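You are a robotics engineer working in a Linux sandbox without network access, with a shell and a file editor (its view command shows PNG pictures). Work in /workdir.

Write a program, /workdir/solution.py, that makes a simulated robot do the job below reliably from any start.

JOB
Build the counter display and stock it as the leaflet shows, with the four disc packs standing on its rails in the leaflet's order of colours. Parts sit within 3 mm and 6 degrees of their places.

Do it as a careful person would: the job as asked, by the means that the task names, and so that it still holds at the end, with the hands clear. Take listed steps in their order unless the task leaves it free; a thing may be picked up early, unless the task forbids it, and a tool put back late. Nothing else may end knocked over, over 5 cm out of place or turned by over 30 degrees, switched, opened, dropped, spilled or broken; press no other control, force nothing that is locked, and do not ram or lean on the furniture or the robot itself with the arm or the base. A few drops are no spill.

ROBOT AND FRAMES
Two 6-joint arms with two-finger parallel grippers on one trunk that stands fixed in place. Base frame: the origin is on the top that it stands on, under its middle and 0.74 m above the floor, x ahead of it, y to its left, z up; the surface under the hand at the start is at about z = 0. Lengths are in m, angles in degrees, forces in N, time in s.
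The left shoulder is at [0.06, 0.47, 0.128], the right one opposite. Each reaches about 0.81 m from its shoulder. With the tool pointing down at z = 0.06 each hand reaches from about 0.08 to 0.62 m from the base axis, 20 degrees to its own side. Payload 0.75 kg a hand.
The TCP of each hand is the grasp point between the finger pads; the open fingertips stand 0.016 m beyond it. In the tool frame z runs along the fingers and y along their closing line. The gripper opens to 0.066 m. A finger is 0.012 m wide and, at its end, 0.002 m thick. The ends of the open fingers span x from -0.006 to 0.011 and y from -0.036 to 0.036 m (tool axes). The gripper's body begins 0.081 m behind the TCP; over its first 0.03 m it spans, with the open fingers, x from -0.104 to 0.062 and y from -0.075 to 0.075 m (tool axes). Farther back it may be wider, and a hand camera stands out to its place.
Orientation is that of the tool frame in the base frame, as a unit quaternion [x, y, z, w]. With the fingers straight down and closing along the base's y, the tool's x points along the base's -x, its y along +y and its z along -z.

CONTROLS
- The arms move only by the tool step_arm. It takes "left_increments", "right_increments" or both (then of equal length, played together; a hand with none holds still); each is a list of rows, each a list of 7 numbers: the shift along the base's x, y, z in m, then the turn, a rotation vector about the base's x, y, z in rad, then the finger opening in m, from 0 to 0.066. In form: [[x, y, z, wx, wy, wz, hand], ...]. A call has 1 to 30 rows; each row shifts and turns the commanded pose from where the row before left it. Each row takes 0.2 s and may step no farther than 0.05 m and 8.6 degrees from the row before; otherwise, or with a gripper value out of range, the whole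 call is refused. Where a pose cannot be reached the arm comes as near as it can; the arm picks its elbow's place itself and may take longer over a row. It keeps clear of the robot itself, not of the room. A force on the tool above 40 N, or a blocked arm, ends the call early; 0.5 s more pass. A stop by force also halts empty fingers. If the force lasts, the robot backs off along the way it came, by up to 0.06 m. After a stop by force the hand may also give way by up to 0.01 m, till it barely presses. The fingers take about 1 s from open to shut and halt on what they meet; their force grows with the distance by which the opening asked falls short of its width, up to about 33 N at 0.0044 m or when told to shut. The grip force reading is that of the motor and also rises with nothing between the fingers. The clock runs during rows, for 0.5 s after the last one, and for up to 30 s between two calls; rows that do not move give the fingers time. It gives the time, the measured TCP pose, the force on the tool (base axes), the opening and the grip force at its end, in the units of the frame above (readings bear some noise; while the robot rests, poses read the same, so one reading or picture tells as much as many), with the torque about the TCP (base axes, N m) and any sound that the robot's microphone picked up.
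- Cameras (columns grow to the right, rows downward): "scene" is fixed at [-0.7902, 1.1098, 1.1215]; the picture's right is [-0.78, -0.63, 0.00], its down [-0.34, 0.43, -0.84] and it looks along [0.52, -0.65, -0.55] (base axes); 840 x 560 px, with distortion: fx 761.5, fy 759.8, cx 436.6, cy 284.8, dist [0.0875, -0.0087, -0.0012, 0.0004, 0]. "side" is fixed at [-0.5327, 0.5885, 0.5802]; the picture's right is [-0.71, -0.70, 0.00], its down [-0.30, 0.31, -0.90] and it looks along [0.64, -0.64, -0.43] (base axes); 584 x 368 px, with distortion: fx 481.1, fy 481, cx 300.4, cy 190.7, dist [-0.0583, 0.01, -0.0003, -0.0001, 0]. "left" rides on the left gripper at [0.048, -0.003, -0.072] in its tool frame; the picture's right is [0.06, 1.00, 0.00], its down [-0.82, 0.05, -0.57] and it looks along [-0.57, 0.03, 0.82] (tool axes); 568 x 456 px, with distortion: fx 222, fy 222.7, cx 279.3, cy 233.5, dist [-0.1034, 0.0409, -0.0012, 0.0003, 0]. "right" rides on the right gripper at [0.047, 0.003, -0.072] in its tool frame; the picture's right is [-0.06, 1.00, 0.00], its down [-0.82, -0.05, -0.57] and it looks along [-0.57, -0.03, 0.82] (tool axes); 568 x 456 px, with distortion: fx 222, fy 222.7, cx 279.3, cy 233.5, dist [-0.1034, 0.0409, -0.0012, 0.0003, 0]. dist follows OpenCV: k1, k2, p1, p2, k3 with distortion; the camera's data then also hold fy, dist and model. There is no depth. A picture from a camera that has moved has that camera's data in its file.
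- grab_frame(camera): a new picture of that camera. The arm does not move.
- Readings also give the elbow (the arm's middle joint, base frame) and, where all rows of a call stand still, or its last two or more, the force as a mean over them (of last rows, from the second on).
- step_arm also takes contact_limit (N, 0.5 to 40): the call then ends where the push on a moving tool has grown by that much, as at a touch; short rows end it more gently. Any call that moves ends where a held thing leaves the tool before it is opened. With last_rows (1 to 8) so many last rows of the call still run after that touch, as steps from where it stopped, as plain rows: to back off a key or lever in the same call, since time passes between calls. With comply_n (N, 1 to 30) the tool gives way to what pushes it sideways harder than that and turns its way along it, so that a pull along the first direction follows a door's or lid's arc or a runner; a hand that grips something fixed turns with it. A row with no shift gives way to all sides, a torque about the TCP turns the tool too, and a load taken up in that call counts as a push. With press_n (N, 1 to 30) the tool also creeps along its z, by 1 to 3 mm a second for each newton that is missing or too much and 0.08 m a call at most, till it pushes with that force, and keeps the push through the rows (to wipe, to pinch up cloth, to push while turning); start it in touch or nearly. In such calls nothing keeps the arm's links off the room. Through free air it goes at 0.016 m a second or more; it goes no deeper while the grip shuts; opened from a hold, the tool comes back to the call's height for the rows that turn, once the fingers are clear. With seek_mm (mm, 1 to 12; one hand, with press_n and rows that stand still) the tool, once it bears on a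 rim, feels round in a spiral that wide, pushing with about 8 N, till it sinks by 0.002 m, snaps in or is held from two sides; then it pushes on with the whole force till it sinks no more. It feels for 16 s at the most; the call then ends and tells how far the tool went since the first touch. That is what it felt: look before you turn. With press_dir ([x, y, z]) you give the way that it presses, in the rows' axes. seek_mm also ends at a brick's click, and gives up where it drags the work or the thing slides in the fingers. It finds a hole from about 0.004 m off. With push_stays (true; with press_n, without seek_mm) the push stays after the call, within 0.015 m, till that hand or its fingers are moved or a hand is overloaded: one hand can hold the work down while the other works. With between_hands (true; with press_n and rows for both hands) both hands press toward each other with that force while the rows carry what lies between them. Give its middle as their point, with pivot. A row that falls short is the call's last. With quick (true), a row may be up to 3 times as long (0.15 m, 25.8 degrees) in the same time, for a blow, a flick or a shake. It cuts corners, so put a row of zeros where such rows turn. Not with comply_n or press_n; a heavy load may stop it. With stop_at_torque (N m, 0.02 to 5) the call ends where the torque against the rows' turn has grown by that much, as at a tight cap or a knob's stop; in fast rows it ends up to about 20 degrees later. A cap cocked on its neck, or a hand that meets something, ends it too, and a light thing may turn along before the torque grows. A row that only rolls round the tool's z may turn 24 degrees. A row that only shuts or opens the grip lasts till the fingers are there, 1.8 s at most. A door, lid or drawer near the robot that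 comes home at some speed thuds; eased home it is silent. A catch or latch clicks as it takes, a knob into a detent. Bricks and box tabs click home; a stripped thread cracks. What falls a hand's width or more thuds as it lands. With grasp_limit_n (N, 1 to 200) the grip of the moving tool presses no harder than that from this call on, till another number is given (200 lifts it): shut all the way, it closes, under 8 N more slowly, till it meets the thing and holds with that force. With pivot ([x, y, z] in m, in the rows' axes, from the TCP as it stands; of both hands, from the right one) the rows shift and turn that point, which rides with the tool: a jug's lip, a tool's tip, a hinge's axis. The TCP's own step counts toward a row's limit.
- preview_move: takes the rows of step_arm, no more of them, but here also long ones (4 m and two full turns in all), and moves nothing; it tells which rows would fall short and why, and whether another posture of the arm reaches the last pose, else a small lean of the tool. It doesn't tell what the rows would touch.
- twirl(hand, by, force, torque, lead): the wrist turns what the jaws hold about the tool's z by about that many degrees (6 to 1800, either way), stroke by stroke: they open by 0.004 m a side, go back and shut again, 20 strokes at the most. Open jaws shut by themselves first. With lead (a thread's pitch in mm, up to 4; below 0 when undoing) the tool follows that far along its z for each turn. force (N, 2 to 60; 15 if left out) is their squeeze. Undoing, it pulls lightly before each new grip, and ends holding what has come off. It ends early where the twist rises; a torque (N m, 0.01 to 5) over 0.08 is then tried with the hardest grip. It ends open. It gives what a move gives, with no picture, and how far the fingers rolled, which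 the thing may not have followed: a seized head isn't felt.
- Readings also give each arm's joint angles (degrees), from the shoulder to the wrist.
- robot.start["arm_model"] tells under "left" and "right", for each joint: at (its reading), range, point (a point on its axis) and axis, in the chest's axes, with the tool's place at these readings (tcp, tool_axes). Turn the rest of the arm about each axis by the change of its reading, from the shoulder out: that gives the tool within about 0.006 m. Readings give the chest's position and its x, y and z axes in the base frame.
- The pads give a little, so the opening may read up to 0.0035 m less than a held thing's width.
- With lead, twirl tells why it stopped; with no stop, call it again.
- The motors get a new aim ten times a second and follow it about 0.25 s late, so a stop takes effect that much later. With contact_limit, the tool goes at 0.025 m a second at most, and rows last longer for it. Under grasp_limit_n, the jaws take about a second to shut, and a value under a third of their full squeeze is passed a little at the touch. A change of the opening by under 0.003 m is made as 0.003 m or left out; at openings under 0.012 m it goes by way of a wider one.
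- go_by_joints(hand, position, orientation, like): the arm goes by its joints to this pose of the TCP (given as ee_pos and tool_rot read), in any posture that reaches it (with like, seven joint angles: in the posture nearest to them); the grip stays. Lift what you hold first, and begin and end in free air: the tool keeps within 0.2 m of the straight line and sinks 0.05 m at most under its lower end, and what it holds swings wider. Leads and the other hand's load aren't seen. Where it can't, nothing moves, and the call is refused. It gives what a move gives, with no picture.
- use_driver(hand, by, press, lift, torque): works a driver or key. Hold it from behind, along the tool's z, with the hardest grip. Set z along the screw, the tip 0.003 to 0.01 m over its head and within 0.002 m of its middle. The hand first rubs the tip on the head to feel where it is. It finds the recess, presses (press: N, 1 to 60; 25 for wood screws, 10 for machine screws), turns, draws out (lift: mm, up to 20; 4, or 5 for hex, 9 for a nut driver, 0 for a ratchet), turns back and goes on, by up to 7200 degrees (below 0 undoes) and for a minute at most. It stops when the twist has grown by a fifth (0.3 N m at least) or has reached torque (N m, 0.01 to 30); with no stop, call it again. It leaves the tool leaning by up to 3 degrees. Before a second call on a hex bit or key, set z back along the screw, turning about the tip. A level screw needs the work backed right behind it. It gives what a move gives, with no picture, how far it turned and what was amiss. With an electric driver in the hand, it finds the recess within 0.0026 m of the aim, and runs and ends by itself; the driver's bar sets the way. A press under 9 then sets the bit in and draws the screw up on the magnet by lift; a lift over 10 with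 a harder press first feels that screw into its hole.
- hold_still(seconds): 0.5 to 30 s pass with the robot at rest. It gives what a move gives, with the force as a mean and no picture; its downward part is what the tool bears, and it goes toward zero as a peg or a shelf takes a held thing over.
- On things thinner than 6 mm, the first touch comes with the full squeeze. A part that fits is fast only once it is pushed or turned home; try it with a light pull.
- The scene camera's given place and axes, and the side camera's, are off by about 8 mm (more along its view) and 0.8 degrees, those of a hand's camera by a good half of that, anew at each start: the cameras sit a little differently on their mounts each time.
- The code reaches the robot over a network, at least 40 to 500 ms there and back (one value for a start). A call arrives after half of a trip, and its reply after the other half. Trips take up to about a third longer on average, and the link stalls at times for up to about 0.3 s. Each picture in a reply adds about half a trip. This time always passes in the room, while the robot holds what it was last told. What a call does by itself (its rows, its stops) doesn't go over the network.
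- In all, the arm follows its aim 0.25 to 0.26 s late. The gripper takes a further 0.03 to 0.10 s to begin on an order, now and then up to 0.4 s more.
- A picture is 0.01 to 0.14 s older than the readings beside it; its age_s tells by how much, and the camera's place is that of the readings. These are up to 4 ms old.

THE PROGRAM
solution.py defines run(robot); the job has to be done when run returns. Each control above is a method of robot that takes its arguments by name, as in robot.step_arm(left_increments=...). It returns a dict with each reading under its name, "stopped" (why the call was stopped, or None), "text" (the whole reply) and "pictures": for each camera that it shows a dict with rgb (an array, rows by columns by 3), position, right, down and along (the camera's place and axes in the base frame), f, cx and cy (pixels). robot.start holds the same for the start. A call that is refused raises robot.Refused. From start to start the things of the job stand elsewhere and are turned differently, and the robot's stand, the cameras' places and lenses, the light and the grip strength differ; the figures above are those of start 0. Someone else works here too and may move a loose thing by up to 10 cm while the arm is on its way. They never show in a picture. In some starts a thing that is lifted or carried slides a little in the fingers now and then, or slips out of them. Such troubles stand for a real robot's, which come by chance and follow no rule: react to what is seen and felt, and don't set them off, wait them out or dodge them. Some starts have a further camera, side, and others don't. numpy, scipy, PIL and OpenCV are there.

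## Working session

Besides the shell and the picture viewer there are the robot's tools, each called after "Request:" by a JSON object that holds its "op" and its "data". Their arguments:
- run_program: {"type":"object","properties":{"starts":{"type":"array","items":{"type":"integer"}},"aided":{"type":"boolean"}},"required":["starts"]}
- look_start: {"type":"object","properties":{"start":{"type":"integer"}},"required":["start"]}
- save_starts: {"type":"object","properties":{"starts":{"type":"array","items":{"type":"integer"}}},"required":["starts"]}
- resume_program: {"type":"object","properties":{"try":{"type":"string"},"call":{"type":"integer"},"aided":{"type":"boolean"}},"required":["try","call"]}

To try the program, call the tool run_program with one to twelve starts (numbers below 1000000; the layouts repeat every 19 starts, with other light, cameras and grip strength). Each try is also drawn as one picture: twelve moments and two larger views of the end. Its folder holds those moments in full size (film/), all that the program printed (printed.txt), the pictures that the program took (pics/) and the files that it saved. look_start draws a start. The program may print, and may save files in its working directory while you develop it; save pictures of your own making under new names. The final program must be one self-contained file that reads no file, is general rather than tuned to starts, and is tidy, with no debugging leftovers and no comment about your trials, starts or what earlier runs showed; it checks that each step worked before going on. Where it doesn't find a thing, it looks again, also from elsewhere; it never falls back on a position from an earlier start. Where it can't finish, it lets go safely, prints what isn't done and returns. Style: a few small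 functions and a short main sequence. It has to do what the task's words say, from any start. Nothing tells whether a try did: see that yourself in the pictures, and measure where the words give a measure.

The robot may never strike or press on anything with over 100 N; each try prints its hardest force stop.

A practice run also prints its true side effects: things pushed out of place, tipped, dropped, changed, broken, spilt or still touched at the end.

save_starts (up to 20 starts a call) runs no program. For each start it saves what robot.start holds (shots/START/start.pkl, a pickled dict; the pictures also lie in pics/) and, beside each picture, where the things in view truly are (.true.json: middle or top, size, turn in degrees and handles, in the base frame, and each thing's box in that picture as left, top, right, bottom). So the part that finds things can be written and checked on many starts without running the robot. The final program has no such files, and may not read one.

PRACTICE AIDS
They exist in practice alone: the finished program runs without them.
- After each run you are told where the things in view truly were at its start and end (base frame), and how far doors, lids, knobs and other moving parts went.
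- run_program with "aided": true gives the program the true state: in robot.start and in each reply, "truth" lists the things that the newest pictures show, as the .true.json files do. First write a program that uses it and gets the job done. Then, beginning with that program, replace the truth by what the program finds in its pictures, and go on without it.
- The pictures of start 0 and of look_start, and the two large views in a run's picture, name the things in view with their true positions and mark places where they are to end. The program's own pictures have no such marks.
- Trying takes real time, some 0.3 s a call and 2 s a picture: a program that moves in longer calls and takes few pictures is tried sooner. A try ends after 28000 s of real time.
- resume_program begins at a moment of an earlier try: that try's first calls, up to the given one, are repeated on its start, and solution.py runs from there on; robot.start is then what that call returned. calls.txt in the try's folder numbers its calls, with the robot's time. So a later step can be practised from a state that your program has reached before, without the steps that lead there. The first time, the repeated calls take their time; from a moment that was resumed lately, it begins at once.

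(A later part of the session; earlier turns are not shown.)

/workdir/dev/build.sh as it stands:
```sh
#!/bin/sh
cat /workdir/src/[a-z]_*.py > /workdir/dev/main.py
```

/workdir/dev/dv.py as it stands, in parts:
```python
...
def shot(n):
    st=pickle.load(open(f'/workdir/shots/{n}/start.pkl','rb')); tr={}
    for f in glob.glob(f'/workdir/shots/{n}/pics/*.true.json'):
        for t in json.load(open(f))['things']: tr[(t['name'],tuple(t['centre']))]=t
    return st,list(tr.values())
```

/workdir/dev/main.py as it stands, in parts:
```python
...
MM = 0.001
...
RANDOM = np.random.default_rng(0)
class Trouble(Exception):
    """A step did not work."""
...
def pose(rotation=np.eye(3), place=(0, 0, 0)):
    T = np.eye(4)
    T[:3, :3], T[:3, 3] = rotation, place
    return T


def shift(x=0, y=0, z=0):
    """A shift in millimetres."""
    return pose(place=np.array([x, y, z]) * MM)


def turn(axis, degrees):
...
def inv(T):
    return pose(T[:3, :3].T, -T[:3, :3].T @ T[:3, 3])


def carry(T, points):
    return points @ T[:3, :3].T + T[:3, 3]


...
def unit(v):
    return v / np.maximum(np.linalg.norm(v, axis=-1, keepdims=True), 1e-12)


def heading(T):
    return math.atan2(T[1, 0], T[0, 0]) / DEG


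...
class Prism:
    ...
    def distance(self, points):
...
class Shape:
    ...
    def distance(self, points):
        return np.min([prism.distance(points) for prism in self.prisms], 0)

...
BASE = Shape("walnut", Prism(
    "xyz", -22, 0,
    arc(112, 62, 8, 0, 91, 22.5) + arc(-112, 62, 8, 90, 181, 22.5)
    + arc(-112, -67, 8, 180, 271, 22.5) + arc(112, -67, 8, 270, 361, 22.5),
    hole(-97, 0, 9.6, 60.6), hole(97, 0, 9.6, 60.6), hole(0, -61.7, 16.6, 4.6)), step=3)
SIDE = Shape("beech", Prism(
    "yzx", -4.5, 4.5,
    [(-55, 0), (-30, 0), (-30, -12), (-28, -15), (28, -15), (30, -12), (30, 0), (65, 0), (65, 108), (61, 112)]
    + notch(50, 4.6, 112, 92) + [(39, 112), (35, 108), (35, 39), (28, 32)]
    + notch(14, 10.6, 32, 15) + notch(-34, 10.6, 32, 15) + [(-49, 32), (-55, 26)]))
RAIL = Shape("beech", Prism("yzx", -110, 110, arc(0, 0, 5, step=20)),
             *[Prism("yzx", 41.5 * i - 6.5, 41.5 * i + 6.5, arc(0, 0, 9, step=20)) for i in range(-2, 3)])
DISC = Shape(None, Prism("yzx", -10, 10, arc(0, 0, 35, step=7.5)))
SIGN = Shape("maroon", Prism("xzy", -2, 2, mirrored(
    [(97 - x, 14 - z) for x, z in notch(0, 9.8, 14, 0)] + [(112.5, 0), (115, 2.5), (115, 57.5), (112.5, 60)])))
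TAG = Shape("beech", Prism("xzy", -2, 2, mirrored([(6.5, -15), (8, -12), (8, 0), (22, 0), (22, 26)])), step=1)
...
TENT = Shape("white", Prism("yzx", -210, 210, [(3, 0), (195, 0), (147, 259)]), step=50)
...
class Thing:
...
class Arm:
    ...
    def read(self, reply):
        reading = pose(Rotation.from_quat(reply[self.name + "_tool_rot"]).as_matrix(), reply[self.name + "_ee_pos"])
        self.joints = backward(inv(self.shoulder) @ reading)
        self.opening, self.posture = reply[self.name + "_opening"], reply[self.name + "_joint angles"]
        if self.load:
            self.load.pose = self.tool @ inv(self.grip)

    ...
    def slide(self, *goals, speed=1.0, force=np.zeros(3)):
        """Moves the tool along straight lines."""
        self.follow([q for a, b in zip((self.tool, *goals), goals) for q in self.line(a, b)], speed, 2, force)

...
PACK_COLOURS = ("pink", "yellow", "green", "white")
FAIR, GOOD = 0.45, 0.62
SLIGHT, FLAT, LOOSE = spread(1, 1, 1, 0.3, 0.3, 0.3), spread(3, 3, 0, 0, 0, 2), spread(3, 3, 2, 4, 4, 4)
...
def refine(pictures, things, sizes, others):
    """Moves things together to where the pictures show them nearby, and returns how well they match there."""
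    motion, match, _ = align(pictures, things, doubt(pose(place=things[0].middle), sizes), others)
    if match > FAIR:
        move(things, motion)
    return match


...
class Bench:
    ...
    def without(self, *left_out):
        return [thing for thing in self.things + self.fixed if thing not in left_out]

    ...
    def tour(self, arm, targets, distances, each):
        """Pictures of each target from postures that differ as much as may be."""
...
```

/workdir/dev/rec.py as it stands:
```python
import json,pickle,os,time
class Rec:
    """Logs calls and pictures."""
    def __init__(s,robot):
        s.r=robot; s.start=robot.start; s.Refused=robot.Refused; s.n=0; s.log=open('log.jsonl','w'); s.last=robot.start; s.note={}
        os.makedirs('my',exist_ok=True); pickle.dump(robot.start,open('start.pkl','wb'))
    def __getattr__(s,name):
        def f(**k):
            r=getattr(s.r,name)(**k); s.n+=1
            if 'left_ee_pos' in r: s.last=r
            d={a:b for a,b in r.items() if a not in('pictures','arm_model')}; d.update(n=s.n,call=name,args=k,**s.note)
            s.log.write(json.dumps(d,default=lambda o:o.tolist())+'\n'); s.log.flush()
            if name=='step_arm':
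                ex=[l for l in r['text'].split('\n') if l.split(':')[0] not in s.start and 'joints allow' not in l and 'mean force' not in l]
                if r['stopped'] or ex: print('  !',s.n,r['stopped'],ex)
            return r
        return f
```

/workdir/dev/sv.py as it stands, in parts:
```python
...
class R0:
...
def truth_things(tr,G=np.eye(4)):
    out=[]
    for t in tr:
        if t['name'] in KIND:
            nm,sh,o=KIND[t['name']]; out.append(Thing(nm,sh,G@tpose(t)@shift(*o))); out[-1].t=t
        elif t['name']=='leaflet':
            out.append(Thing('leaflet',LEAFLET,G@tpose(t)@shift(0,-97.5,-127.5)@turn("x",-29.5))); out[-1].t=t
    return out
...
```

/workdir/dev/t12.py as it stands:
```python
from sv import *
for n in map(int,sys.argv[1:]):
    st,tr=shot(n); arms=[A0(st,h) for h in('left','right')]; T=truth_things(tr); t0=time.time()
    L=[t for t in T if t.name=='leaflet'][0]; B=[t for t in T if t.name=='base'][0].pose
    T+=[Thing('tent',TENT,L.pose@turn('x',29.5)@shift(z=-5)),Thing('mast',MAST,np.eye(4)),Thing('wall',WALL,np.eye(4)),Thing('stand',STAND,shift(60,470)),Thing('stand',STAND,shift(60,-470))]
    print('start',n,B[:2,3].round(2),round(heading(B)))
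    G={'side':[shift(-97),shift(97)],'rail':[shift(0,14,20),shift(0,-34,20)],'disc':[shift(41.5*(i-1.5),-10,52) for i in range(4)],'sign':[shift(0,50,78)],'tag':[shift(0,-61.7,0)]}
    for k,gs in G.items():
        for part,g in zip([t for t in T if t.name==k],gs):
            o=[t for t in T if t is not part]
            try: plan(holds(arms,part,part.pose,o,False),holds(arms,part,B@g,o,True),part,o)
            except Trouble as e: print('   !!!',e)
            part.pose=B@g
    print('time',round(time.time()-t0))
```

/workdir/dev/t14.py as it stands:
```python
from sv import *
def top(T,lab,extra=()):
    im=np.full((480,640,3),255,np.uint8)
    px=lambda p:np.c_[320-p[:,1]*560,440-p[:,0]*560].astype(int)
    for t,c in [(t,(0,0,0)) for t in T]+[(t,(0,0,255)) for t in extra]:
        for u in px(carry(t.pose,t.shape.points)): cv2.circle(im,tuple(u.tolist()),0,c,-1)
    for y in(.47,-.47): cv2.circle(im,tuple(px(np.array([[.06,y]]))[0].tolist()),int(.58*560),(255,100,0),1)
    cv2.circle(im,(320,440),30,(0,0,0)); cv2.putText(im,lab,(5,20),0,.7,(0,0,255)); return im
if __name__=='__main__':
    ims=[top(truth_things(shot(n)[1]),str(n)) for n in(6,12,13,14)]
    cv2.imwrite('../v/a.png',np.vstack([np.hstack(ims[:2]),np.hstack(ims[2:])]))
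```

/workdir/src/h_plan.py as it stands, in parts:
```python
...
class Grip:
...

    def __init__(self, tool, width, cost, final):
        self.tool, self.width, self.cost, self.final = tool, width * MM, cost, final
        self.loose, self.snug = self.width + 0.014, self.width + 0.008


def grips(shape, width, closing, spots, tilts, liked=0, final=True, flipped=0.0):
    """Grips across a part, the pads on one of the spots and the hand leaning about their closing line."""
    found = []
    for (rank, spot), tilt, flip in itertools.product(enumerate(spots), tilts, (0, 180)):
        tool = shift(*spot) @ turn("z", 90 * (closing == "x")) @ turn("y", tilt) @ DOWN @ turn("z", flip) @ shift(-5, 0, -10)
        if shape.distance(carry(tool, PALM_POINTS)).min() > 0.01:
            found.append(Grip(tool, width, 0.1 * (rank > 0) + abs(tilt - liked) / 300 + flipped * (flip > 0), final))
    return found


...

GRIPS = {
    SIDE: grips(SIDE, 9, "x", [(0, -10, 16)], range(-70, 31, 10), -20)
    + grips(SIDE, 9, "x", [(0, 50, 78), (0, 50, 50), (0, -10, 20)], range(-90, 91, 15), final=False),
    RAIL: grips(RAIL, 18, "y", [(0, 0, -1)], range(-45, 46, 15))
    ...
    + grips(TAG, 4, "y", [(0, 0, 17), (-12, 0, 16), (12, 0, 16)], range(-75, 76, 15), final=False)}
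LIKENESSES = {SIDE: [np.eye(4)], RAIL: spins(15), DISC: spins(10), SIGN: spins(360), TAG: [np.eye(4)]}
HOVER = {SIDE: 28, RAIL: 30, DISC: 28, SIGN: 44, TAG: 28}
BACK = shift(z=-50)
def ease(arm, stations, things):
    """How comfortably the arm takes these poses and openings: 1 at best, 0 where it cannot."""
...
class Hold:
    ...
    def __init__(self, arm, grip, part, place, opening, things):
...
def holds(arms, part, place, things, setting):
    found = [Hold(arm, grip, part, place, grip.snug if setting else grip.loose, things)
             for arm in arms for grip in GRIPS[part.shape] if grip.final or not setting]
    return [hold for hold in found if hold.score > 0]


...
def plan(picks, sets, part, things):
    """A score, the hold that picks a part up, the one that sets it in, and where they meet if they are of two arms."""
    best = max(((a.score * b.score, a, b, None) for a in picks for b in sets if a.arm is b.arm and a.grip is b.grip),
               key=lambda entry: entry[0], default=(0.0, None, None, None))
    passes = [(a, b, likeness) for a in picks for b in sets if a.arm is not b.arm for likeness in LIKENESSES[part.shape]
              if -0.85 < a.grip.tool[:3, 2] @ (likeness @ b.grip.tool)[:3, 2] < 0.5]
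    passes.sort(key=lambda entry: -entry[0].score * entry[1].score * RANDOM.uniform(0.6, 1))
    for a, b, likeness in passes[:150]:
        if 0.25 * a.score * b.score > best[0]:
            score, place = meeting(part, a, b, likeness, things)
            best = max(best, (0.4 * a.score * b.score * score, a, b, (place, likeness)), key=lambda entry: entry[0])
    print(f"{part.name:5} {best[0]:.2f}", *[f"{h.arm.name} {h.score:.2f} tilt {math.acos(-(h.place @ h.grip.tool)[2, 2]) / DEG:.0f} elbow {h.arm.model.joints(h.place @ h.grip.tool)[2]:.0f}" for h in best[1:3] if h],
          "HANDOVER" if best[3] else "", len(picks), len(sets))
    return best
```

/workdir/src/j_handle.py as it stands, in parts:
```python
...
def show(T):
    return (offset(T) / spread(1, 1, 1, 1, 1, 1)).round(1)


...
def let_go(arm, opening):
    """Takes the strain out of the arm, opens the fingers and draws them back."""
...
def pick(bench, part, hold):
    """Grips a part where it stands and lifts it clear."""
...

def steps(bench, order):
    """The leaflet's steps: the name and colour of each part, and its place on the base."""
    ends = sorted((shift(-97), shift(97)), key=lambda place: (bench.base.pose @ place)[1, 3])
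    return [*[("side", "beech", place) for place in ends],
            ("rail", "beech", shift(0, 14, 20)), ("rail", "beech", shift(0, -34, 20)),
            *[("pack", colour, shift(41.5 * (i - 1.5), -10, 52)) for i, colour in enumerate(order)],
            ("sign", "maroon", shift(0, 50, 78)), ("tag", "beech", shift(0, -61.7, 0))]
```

View /workdir/v/a.png

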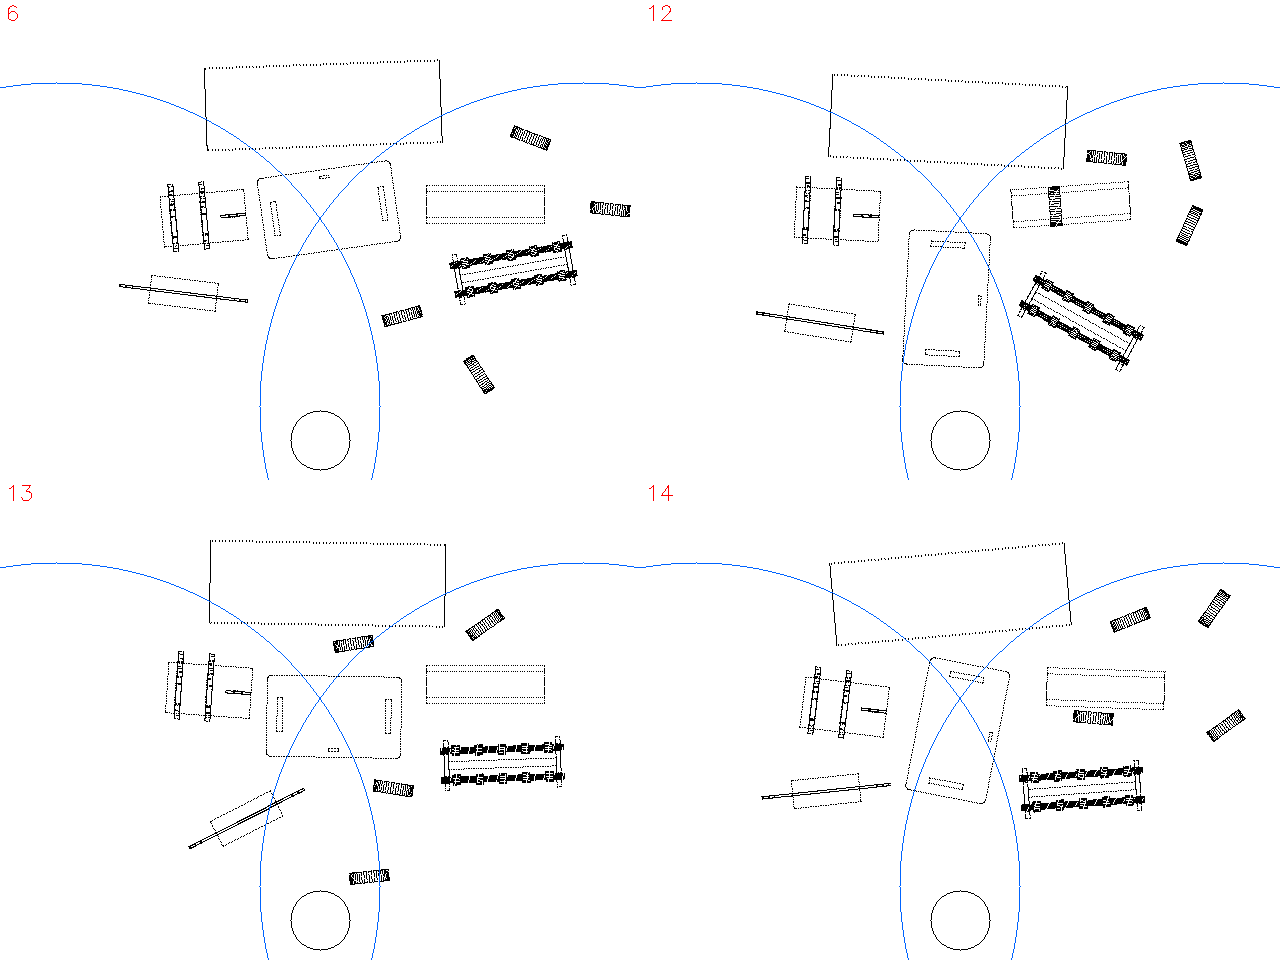

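```bash
cd /workdir && python - <<'E'
p='src/h_plan.py'; s=open(p).read()
s=s.replace('''    def __init__(self, tool, width, cost, final):
        self.tool, self.width, self.cost, self.final = tool, width * MM, cost, final
        self.loose, self.snug = self.width + 0.014, self.width + 0.008
''','''    def __init__(self, tool, width, cost, final, play=14):
        self.tool, self.width, self.cost, self.final = tool, width * MM, cost, final
        self.loose, self.snug = (width + play) * MM, (width + min(play, 8)) * MM
''')
s=s.replace("final=True, flipped=0.0):","final=True, flipped=0.0, play=14):").replace("flipped * (flip > 0), final))","flipped * (flip > 0), final, play))")
s=s.replace('''GRIPS = {
''','''GRIPS = {
    BASE: grips(BASE, 18.2, "x", [(-110.9, 0, -2), (110.9, 0, -2)], range(-30, 31, 15), play=4.5),
''')
s=s.replace("LIKENESSES = {SIDE:","LIKENESSES = {BASE: [np.eye(4)], SIDE:").replace("HOVER = {SIDE","HOVER = {BASE: 0, SIDE")
s=s.replace("[:3, 2] < 0.5]","[:3, 2] < 0.85]").replace("passes[:150]","passes[:400]")
s+='''

def workability(arms, base, jobs, things, least=0.0):
    """How well the worst of the jobs can be done with the base at a pose; gives up below `least`."""
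    worst = 1.0
    for part, place, picks, built in jobs:
        others = things + [Thing(base.name, base.shape, base.pose)] + [Thing("part", shape, base.pose @ at) for shape, at in built]
        sets = holds(arms, part, base.pose @ place, others, True)
        worst = min(worst, max((a.score * b.score * (a.grip is b.grip if a.arm is b.arm else 0.3 * (part.shape is not TAG))
                                for a in picks for b in sets), default=0.0))
        if worst <= least:
            break
    return worst


def drags(base, hold, things, count=400):
    """Paths, grown at random, along which a hold can drag the base clear of everything."""
    rim = base.shape.points[base.shape.points[:, 2] < -0.001][::2]
    rim = np.vstack([rim + [0, 0, z] for z in (0.002, 0.02)])
    start, paths = base.pose, [np.zeros((1, 3))]
    at = lambda v: shift(*v[:2]) @ start @ turn("z", v[2] / 2)
    room = distance(carry(start, rim), things)
    for _ in range(count * 4):
        towards = RANDOM.uniform(-200, 200, 3)
        path = min(paths, key=lambda path: np.linalg.norm(path[-1] - towards))
        step = path[-1] + 18 * unit(towards - path[-1])
        if distance(carry(at(step), rim), things) > min(0.014, room + 0.002 * (len(path) - 1)) and len(paths) < count \\
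                and ease(hold.arm, [(at(step) @ hold.grip.tool @ T, hold.grip.loose) for T in (np.eye(4), BACK)], things) > 0.3:
            paths.append(np.vstack([path, step]))
    return [[at(step) for step in path[1:]] for path in paths[1:]]
'''
open(p,'w').write(s)
p='src/j_handle.py'; s=open(p).read()
a=s.index("def steps(")
s=s[:a]+'''def steps(bench, order):
    """The leaflet's steps: the shape and colour of each part, and its place on the base."""
    ends = sorted((shift(-97), shift(97)), key=lambda place: (bench.base.pose @ place)[1, 3])
    return [*[(SIDE, "beech", place) for place in ends],
            (RAIL, "beech", shift(0, 14, 20)), (RAIL, "beech", shift(0, -34, 20)),
            *[(DISC, colour, shift(41.5 * (i - 1.5), -10, 52)) for i, colour in enumerate(order)],
            (SIGN, "maroon", shift(0, 50, 78)), (TAG, "beech", shift(0, -61.7, 0))]


def best_drag(bench, order):
    """A hold on the base and a path to where all parts can be set in, if they cannot where it lies."""
    base, todo, jobs = bench.base, steps(bench, order), []
    for i in (9, 0, 1, 8):
        part = [thing for thing in bench.things if thing.shape is todo[i][0]][-1]
        picks = holds(bench.arms, part, part.pose, bench.without(part), False)
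        jobs.append((part, todo[i][2], picks, [(shape, place) for shape, _, place in todo[:i]]))
    things = bench.without(base)
    best = workability(bench.arms, base, jobs, things), None, None
    print("   workability", round(best[0], 2))
    if best[0] < 0.15:
        handles = sorted(holds(bench.arms, base, base.pose, bench.without(), False), key=lambda hold: -hold.score)
        for hold in {(hold.arm, hold.grip.tool[0, 3] > 0): hold for hold in handles[::-1]}.values():
            for path in drags(base, hold, things)[::4]:
                handicap = 1 + 0.05 * len(path)
                score = workability(bench.arms, Thing(base.name, BASE, path[-1]), jobs, things, best[0] * handicap) / handicap
                best = max(best, (score, hold, path), key=lambda entry: entry[0])
        print("   drag", round(best[0], 2), best[1] and (best[1].arm.name, len(best[2]), best[2][-1][:2, 3].round(3), round(heading(best[2][-1]))))
    return best[1:]


def place_base(bench, order):
    """Drags the base, by the wall beside a slot, to where the hands reach all of it."""
    hold, path = best_drag(bench, order)
    if hold:
        arm, base = hold.arm, bench.base
        pick(bench, base, hold)
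        for place in path:
            tool = place @ arm.grip
            arm.slide(tool, speed=0.7, force=2 * unit(tool[:3, 3] - arm.tool[:3, 3]))
            print("      drag", show(inv(tool) @ arm.tool), show(inv(place) @ base.pose))
        let_go(arm, hold.grip.snug)
        base.pose = shift(*base.pose[:2, 3] / MM, 22) @ turn("z", heading(base.pose))
        before = base.pose
        match = refine(bench.tour(arm, [base.middle], (0.22, 0.3), 2), [base], 2 * FLAT, bench.without(base))
        print("   dragged", match, show(inv(before) @ base.pose))
        if match < FAIR:
            raise Trouble("the base is not where it was left")
'''
open(p,'w').write(s)
E
sh dev/build.sh; cd dev; cat > t15.py <<'E'
from t14 import *
ims=[]
for n in map(int,sys.argv[1:]):
    st,tr=shot(n); bench=Bench(R0(st)); T=truth_things(tr); t0=time.time()
    L=[t for t in T if t.name=='leaflet'][0]; T.sort(key=lambda t:t.name!='base'); bench.things=T; bench.unknown=[]
    bench.fixed.append(Thing('tent',TENT,L.pose@turn('x',29.5)@shift(z=-5)))
    print('start',n); h,path=best_drag(bench,PACK_COLOURS); print('time',round(time.time()-t0))
    if h: cv2.imwrite(f'../v/drag{n}.png',top(T,str(n),[Thing('b',BASE,p) for p in path[::-3]]))
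E
export OMP_NUM_THREADS=1; (python t15.py 0 1 2 3 4 5 6 7 8 9 > ../v/p1.txt 2>&1 &) ; python t15.py 10 11 12 13 14 15 16 17 18 > ../v/p2.txt 2>&1; python t12.py 13 16 5 | grep HAND; sleep 5; cat ../v/p1.txt ../v/p2.txt | tr '\n' ' ' | sed 's/start/\nstart/g'
```

```text
side  0.14 left 0.55 tilt 15 elbow 46 right 0.75 tilt 30 elbow 96 HANDOVER 44 6
side  0.20 left 0.94 tilt 15 elbow 80 right 0.72 tilt 50 elbow 110 HANDOVER 34 11
side  0.24 left 0.94 tilt 15 elbow 57 right 0.76 tilt 40 elbow 107 HANDOVER 37 13

start 0    workability 0.08    drag 0.08 None time 2 
start 1    workability 0.29 time 2 
start 2    workability 0.37 time 2 
start 3    workability 0.39 time 2 
start 4    workability 0.44 time 2 
start 5    workability 0.27 time 2 
start 6    workability 0.0    drag 0.0 None time 1 
start 7    workability 0.27 time 2 
start 8    workability 0.44 time 2 
start 9    workability 0.3 time 1 
start 10    workability 0.44 time 2 
start 11    workability 0.45 time 2 
start 12    workability 0.0    drag 0.0 None time 1 
start 13    workability 0.27 time 2 
start 14    workability 0.0    drag 0.0 None time 1 
start 15    workability 0.44 time 2 
start 16    workability 0.27 time 2 
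start 17    workability 0.27 time 2 
start 18    workability 0.27 time 2 
```

```bash
cd /workdir && sed -i 's/holds(bench.arms, base, base.pose, bench.without(), False)/holds(bench.arms, base, base.pose, things, False)/' src/j_handle.py && sh dev/build.sh && cd dev && export OMP_NUM_THREADS=1; (python t15.py 0 6 > ../v/p1.txt 2>&1 &) ; python t15.py 12 14 > ../v/p2.txt 2>&1; sleep 10; cat ../v/p1.txt ../v/p2.txt | tr '\n' ' ' | sed 's/start/\nstart/g'; python -c "
import cv2,numpy as np
ims=[cv2.imread(f'../v/drag{n}.png') for n in (0,6,12,14)]; ims=[i if i is not None else np.zeros((480,640,3),np.uint8) for i in ims]
cv2.imwrite('../v/a.png',np.vstack([np.hstack(ims[:2]),np.hstack(ims[2:])]))"
```

```text
start 0    workability 0.08    drag 0.3 ('left', 3, array([0.212, 0.057]), -25) time 37 
start 6    workability 0.0    drag 0.28 ('left', 11, array([0.355, 0.033]), 157) time 16 
start 12    workability 0.0    drag 0.18 ('right', 10, array([0.308, 0.05 ]), -49) time 24 
start 14    workability 0.0    drag 0.26 ('left', 14, array([0.196, 0.042]), -49) time 23 
```

View /workdir/v/a.png

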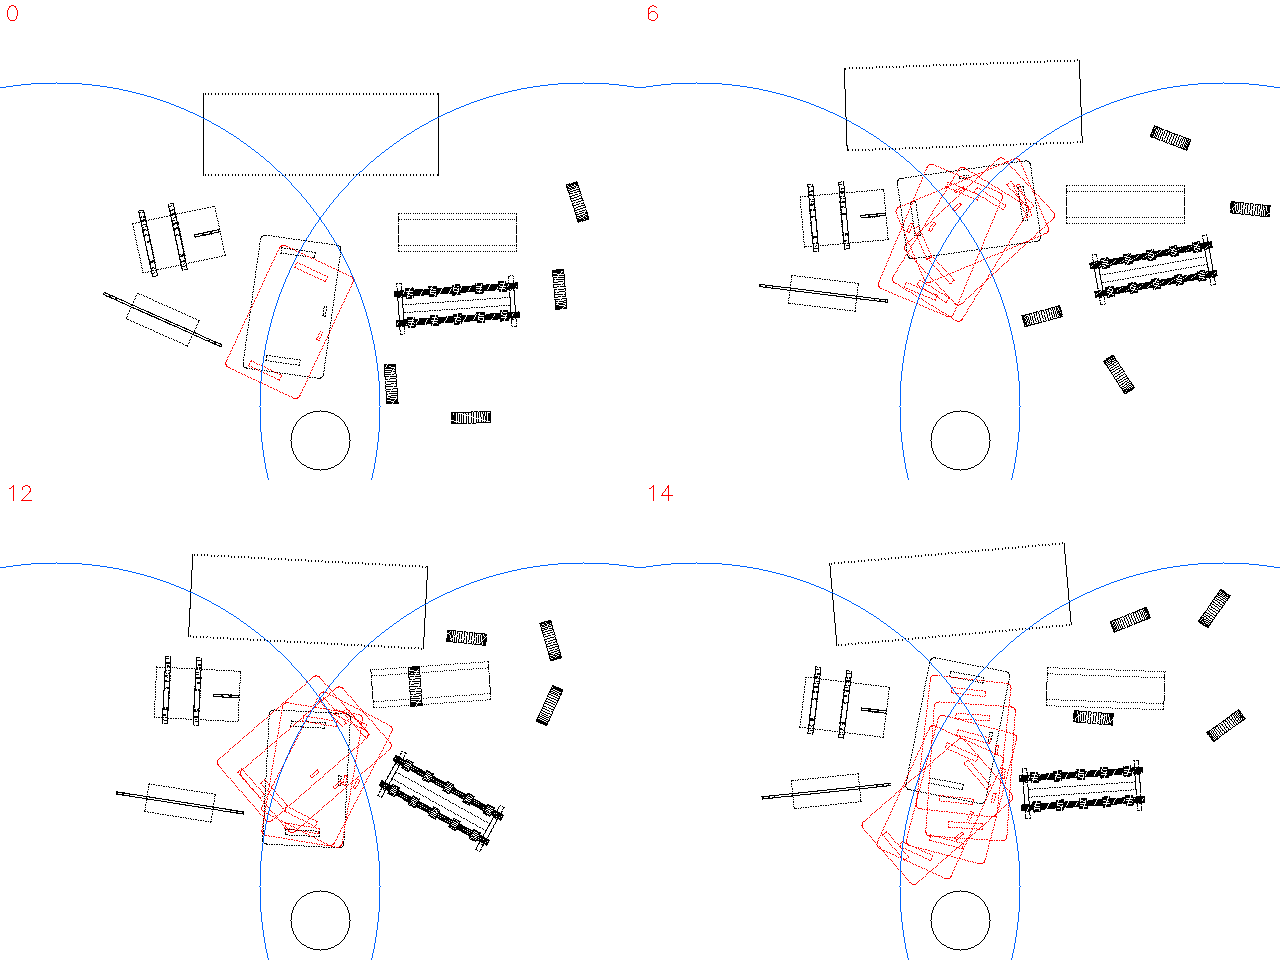

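```bash
cd /workdir; ls; ls src dev runs; wc -l src/*.py; cat solution.py; cat dev/runner.py; cat dev/build.sh
```

```text
dev
pics
runs
shots
solution.py
src
start0
v
dev:
__pycache__
build.sh
dv.py
fake.py
geo.py
jl.py
main.py
maps.py
mont.py
ov.py
plot.py
rec.py
rect.py
runner.py
rv.py
sv.py
t1.py
t10.py
t11.py
t12.py
t13.py
t14.py
t15.py
t2.py
t3.py
t4.py
t5.py
t6.py
t7.py
t8.py
t9.py
tri.py
up.py
xlib.py
xp.py
zoom.py

runs:
002_start6
003_start0
004_start10
006_start10
007_start3
008_start3
009_start26
009_start3
010_start4
011_start19
011_start20
011_start21
011_start22
011_start23
011_start24
011_start25
011_start28
011_start30
011_start31
011_start33
011_start37
012_start0
012_start3
013_start3
014_start3
015_start0
016_start0
017_start3
018_start3
019_start38
019_start39
019_start40
019_start41
019_start42
019_start43

src:
a_geom.py
b_parts.py
c_vision.py
d_kin.py
e_arm.py
f_calib.py
g_find.py
h_plan.py
i_bench.py
j_handle.py
  168 src/a_geom.py
   52 src/b_parts.py
  153 src/c_vision.py
   55 src/d_kin.py
  182 src/e_arm.py
   46 src/f_calib.py
  160 src/g_find.py
  142 src/h_plan.py
  161 src/i_bench.py
  247 src/j_handle.py
 1366 total
import sys; sys.path.insert(0,'/workdir/dev')
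from runner import *
def run(robot):
    robot=Rec(robot); t0=time.process_time(); quiet()
    bench=Bench(robot); order=take_stock(bench,get_bearings(bench)); save(robot,(bench,order,0),'stock')
    for i,(name,colour,place) in enumerate(steps(bench,order)):
        try:
            fit(bench,[t for t in bench.named(name) if t.colour==colour and t.carrier is not bench.base],place)
        except Trouble as e:
            save(robot,(bench,order,i),'trouble'); say('TROUBLE',i,name,e,robot.n); return
        save(robot,(bench,order,i+1),name)
    for arm in bench.arms: bench.park(arm)
    say('DONE',time.process_time()-t0)
"""Dev harness: logging, overlays, checkpoints."""
import sys,os,pickle,time,traceback; sys.path.insert(0,'/workdir/dev')
import main as M
from main import *
from rec import Rec
import sv
np.set_printoptions(suppress=True,linewidth=200)
S1=spread(1,1,1,1,1,1)
NAMED={id(v):k for k,v in vars(M).items() if isinstance(v,(Shape,Thing))}
for sh,gs in GRIPS.items():
    for i,g in enumerate(gs): NAMED[id(g)]=(NAMED[id(sh)],i)
class Pk(pickle.Pickler):
    def persistent_id(s,o): return 'robot' if isinstance(o,Rec) else NAMED.get(id(o))
def save(robot,state,tag=''):
    Pk(open(f'ck_{robot.n}.pkl','wb')).dump(state); print('CHECKPOINT',robot.n,tag)
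def restore(robot,path):
    class Un(pickle.Unpickler):
        def persistent_load(s,k): return robot if k=='robot' else getattr(M,k) if isinstance(k,str) else GRIPS[getattr(M,k[0])][k[1]]
    return Un(open(path,'rb')).load()
COUNT=[0]; _align=M.align; ON=[True]
def align_hook(pictures,things,cov,others=(),tries=60):
    r=_align(pictures,things,cov,others,tries)
    if ON[0] and len(pictures)<=2 and tries==60:
        th=[Thing(t.name,t.shape,r[0]@t.pose) for t in things]; COUNT[0]+=1
        os.makedirs('my',exist_ok=True)
        sv.sheet([sv.draw(p,th,others,s=1.5) for p in pictures],len(pictures),f'my/{COUNT[0]:03d}_{things[0].name}.jpg',labels=[f'{COUNT[0]} {things[0].name} {r[1]:.2f}'])
    return r
M.align=align_hook

def resume(robot,run,call):
    """Restores the checkpoint of a try; numbers calls on from there."""
    robot=Rec(robot); robot.n=call
    return robot,restore(robot,f'/workdir/runs/{run}/ck_{call}.pkl')
import builtins
_print=builtins.print
def quiet():
    """Sends prints to debug.txt; say() prints to both."""
    f=open('debug.txt','w')
    def p(*a,**k): _print(*a,file=f,flush=True)
    builtins.print=p
def say(*a):
    if builtins.print is not _print: builtins.print(*a)
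    _print(*a)
#!/bin/sh
cat /workdir/src/[a-z]_*.py > /workdir/dev/main.py
```

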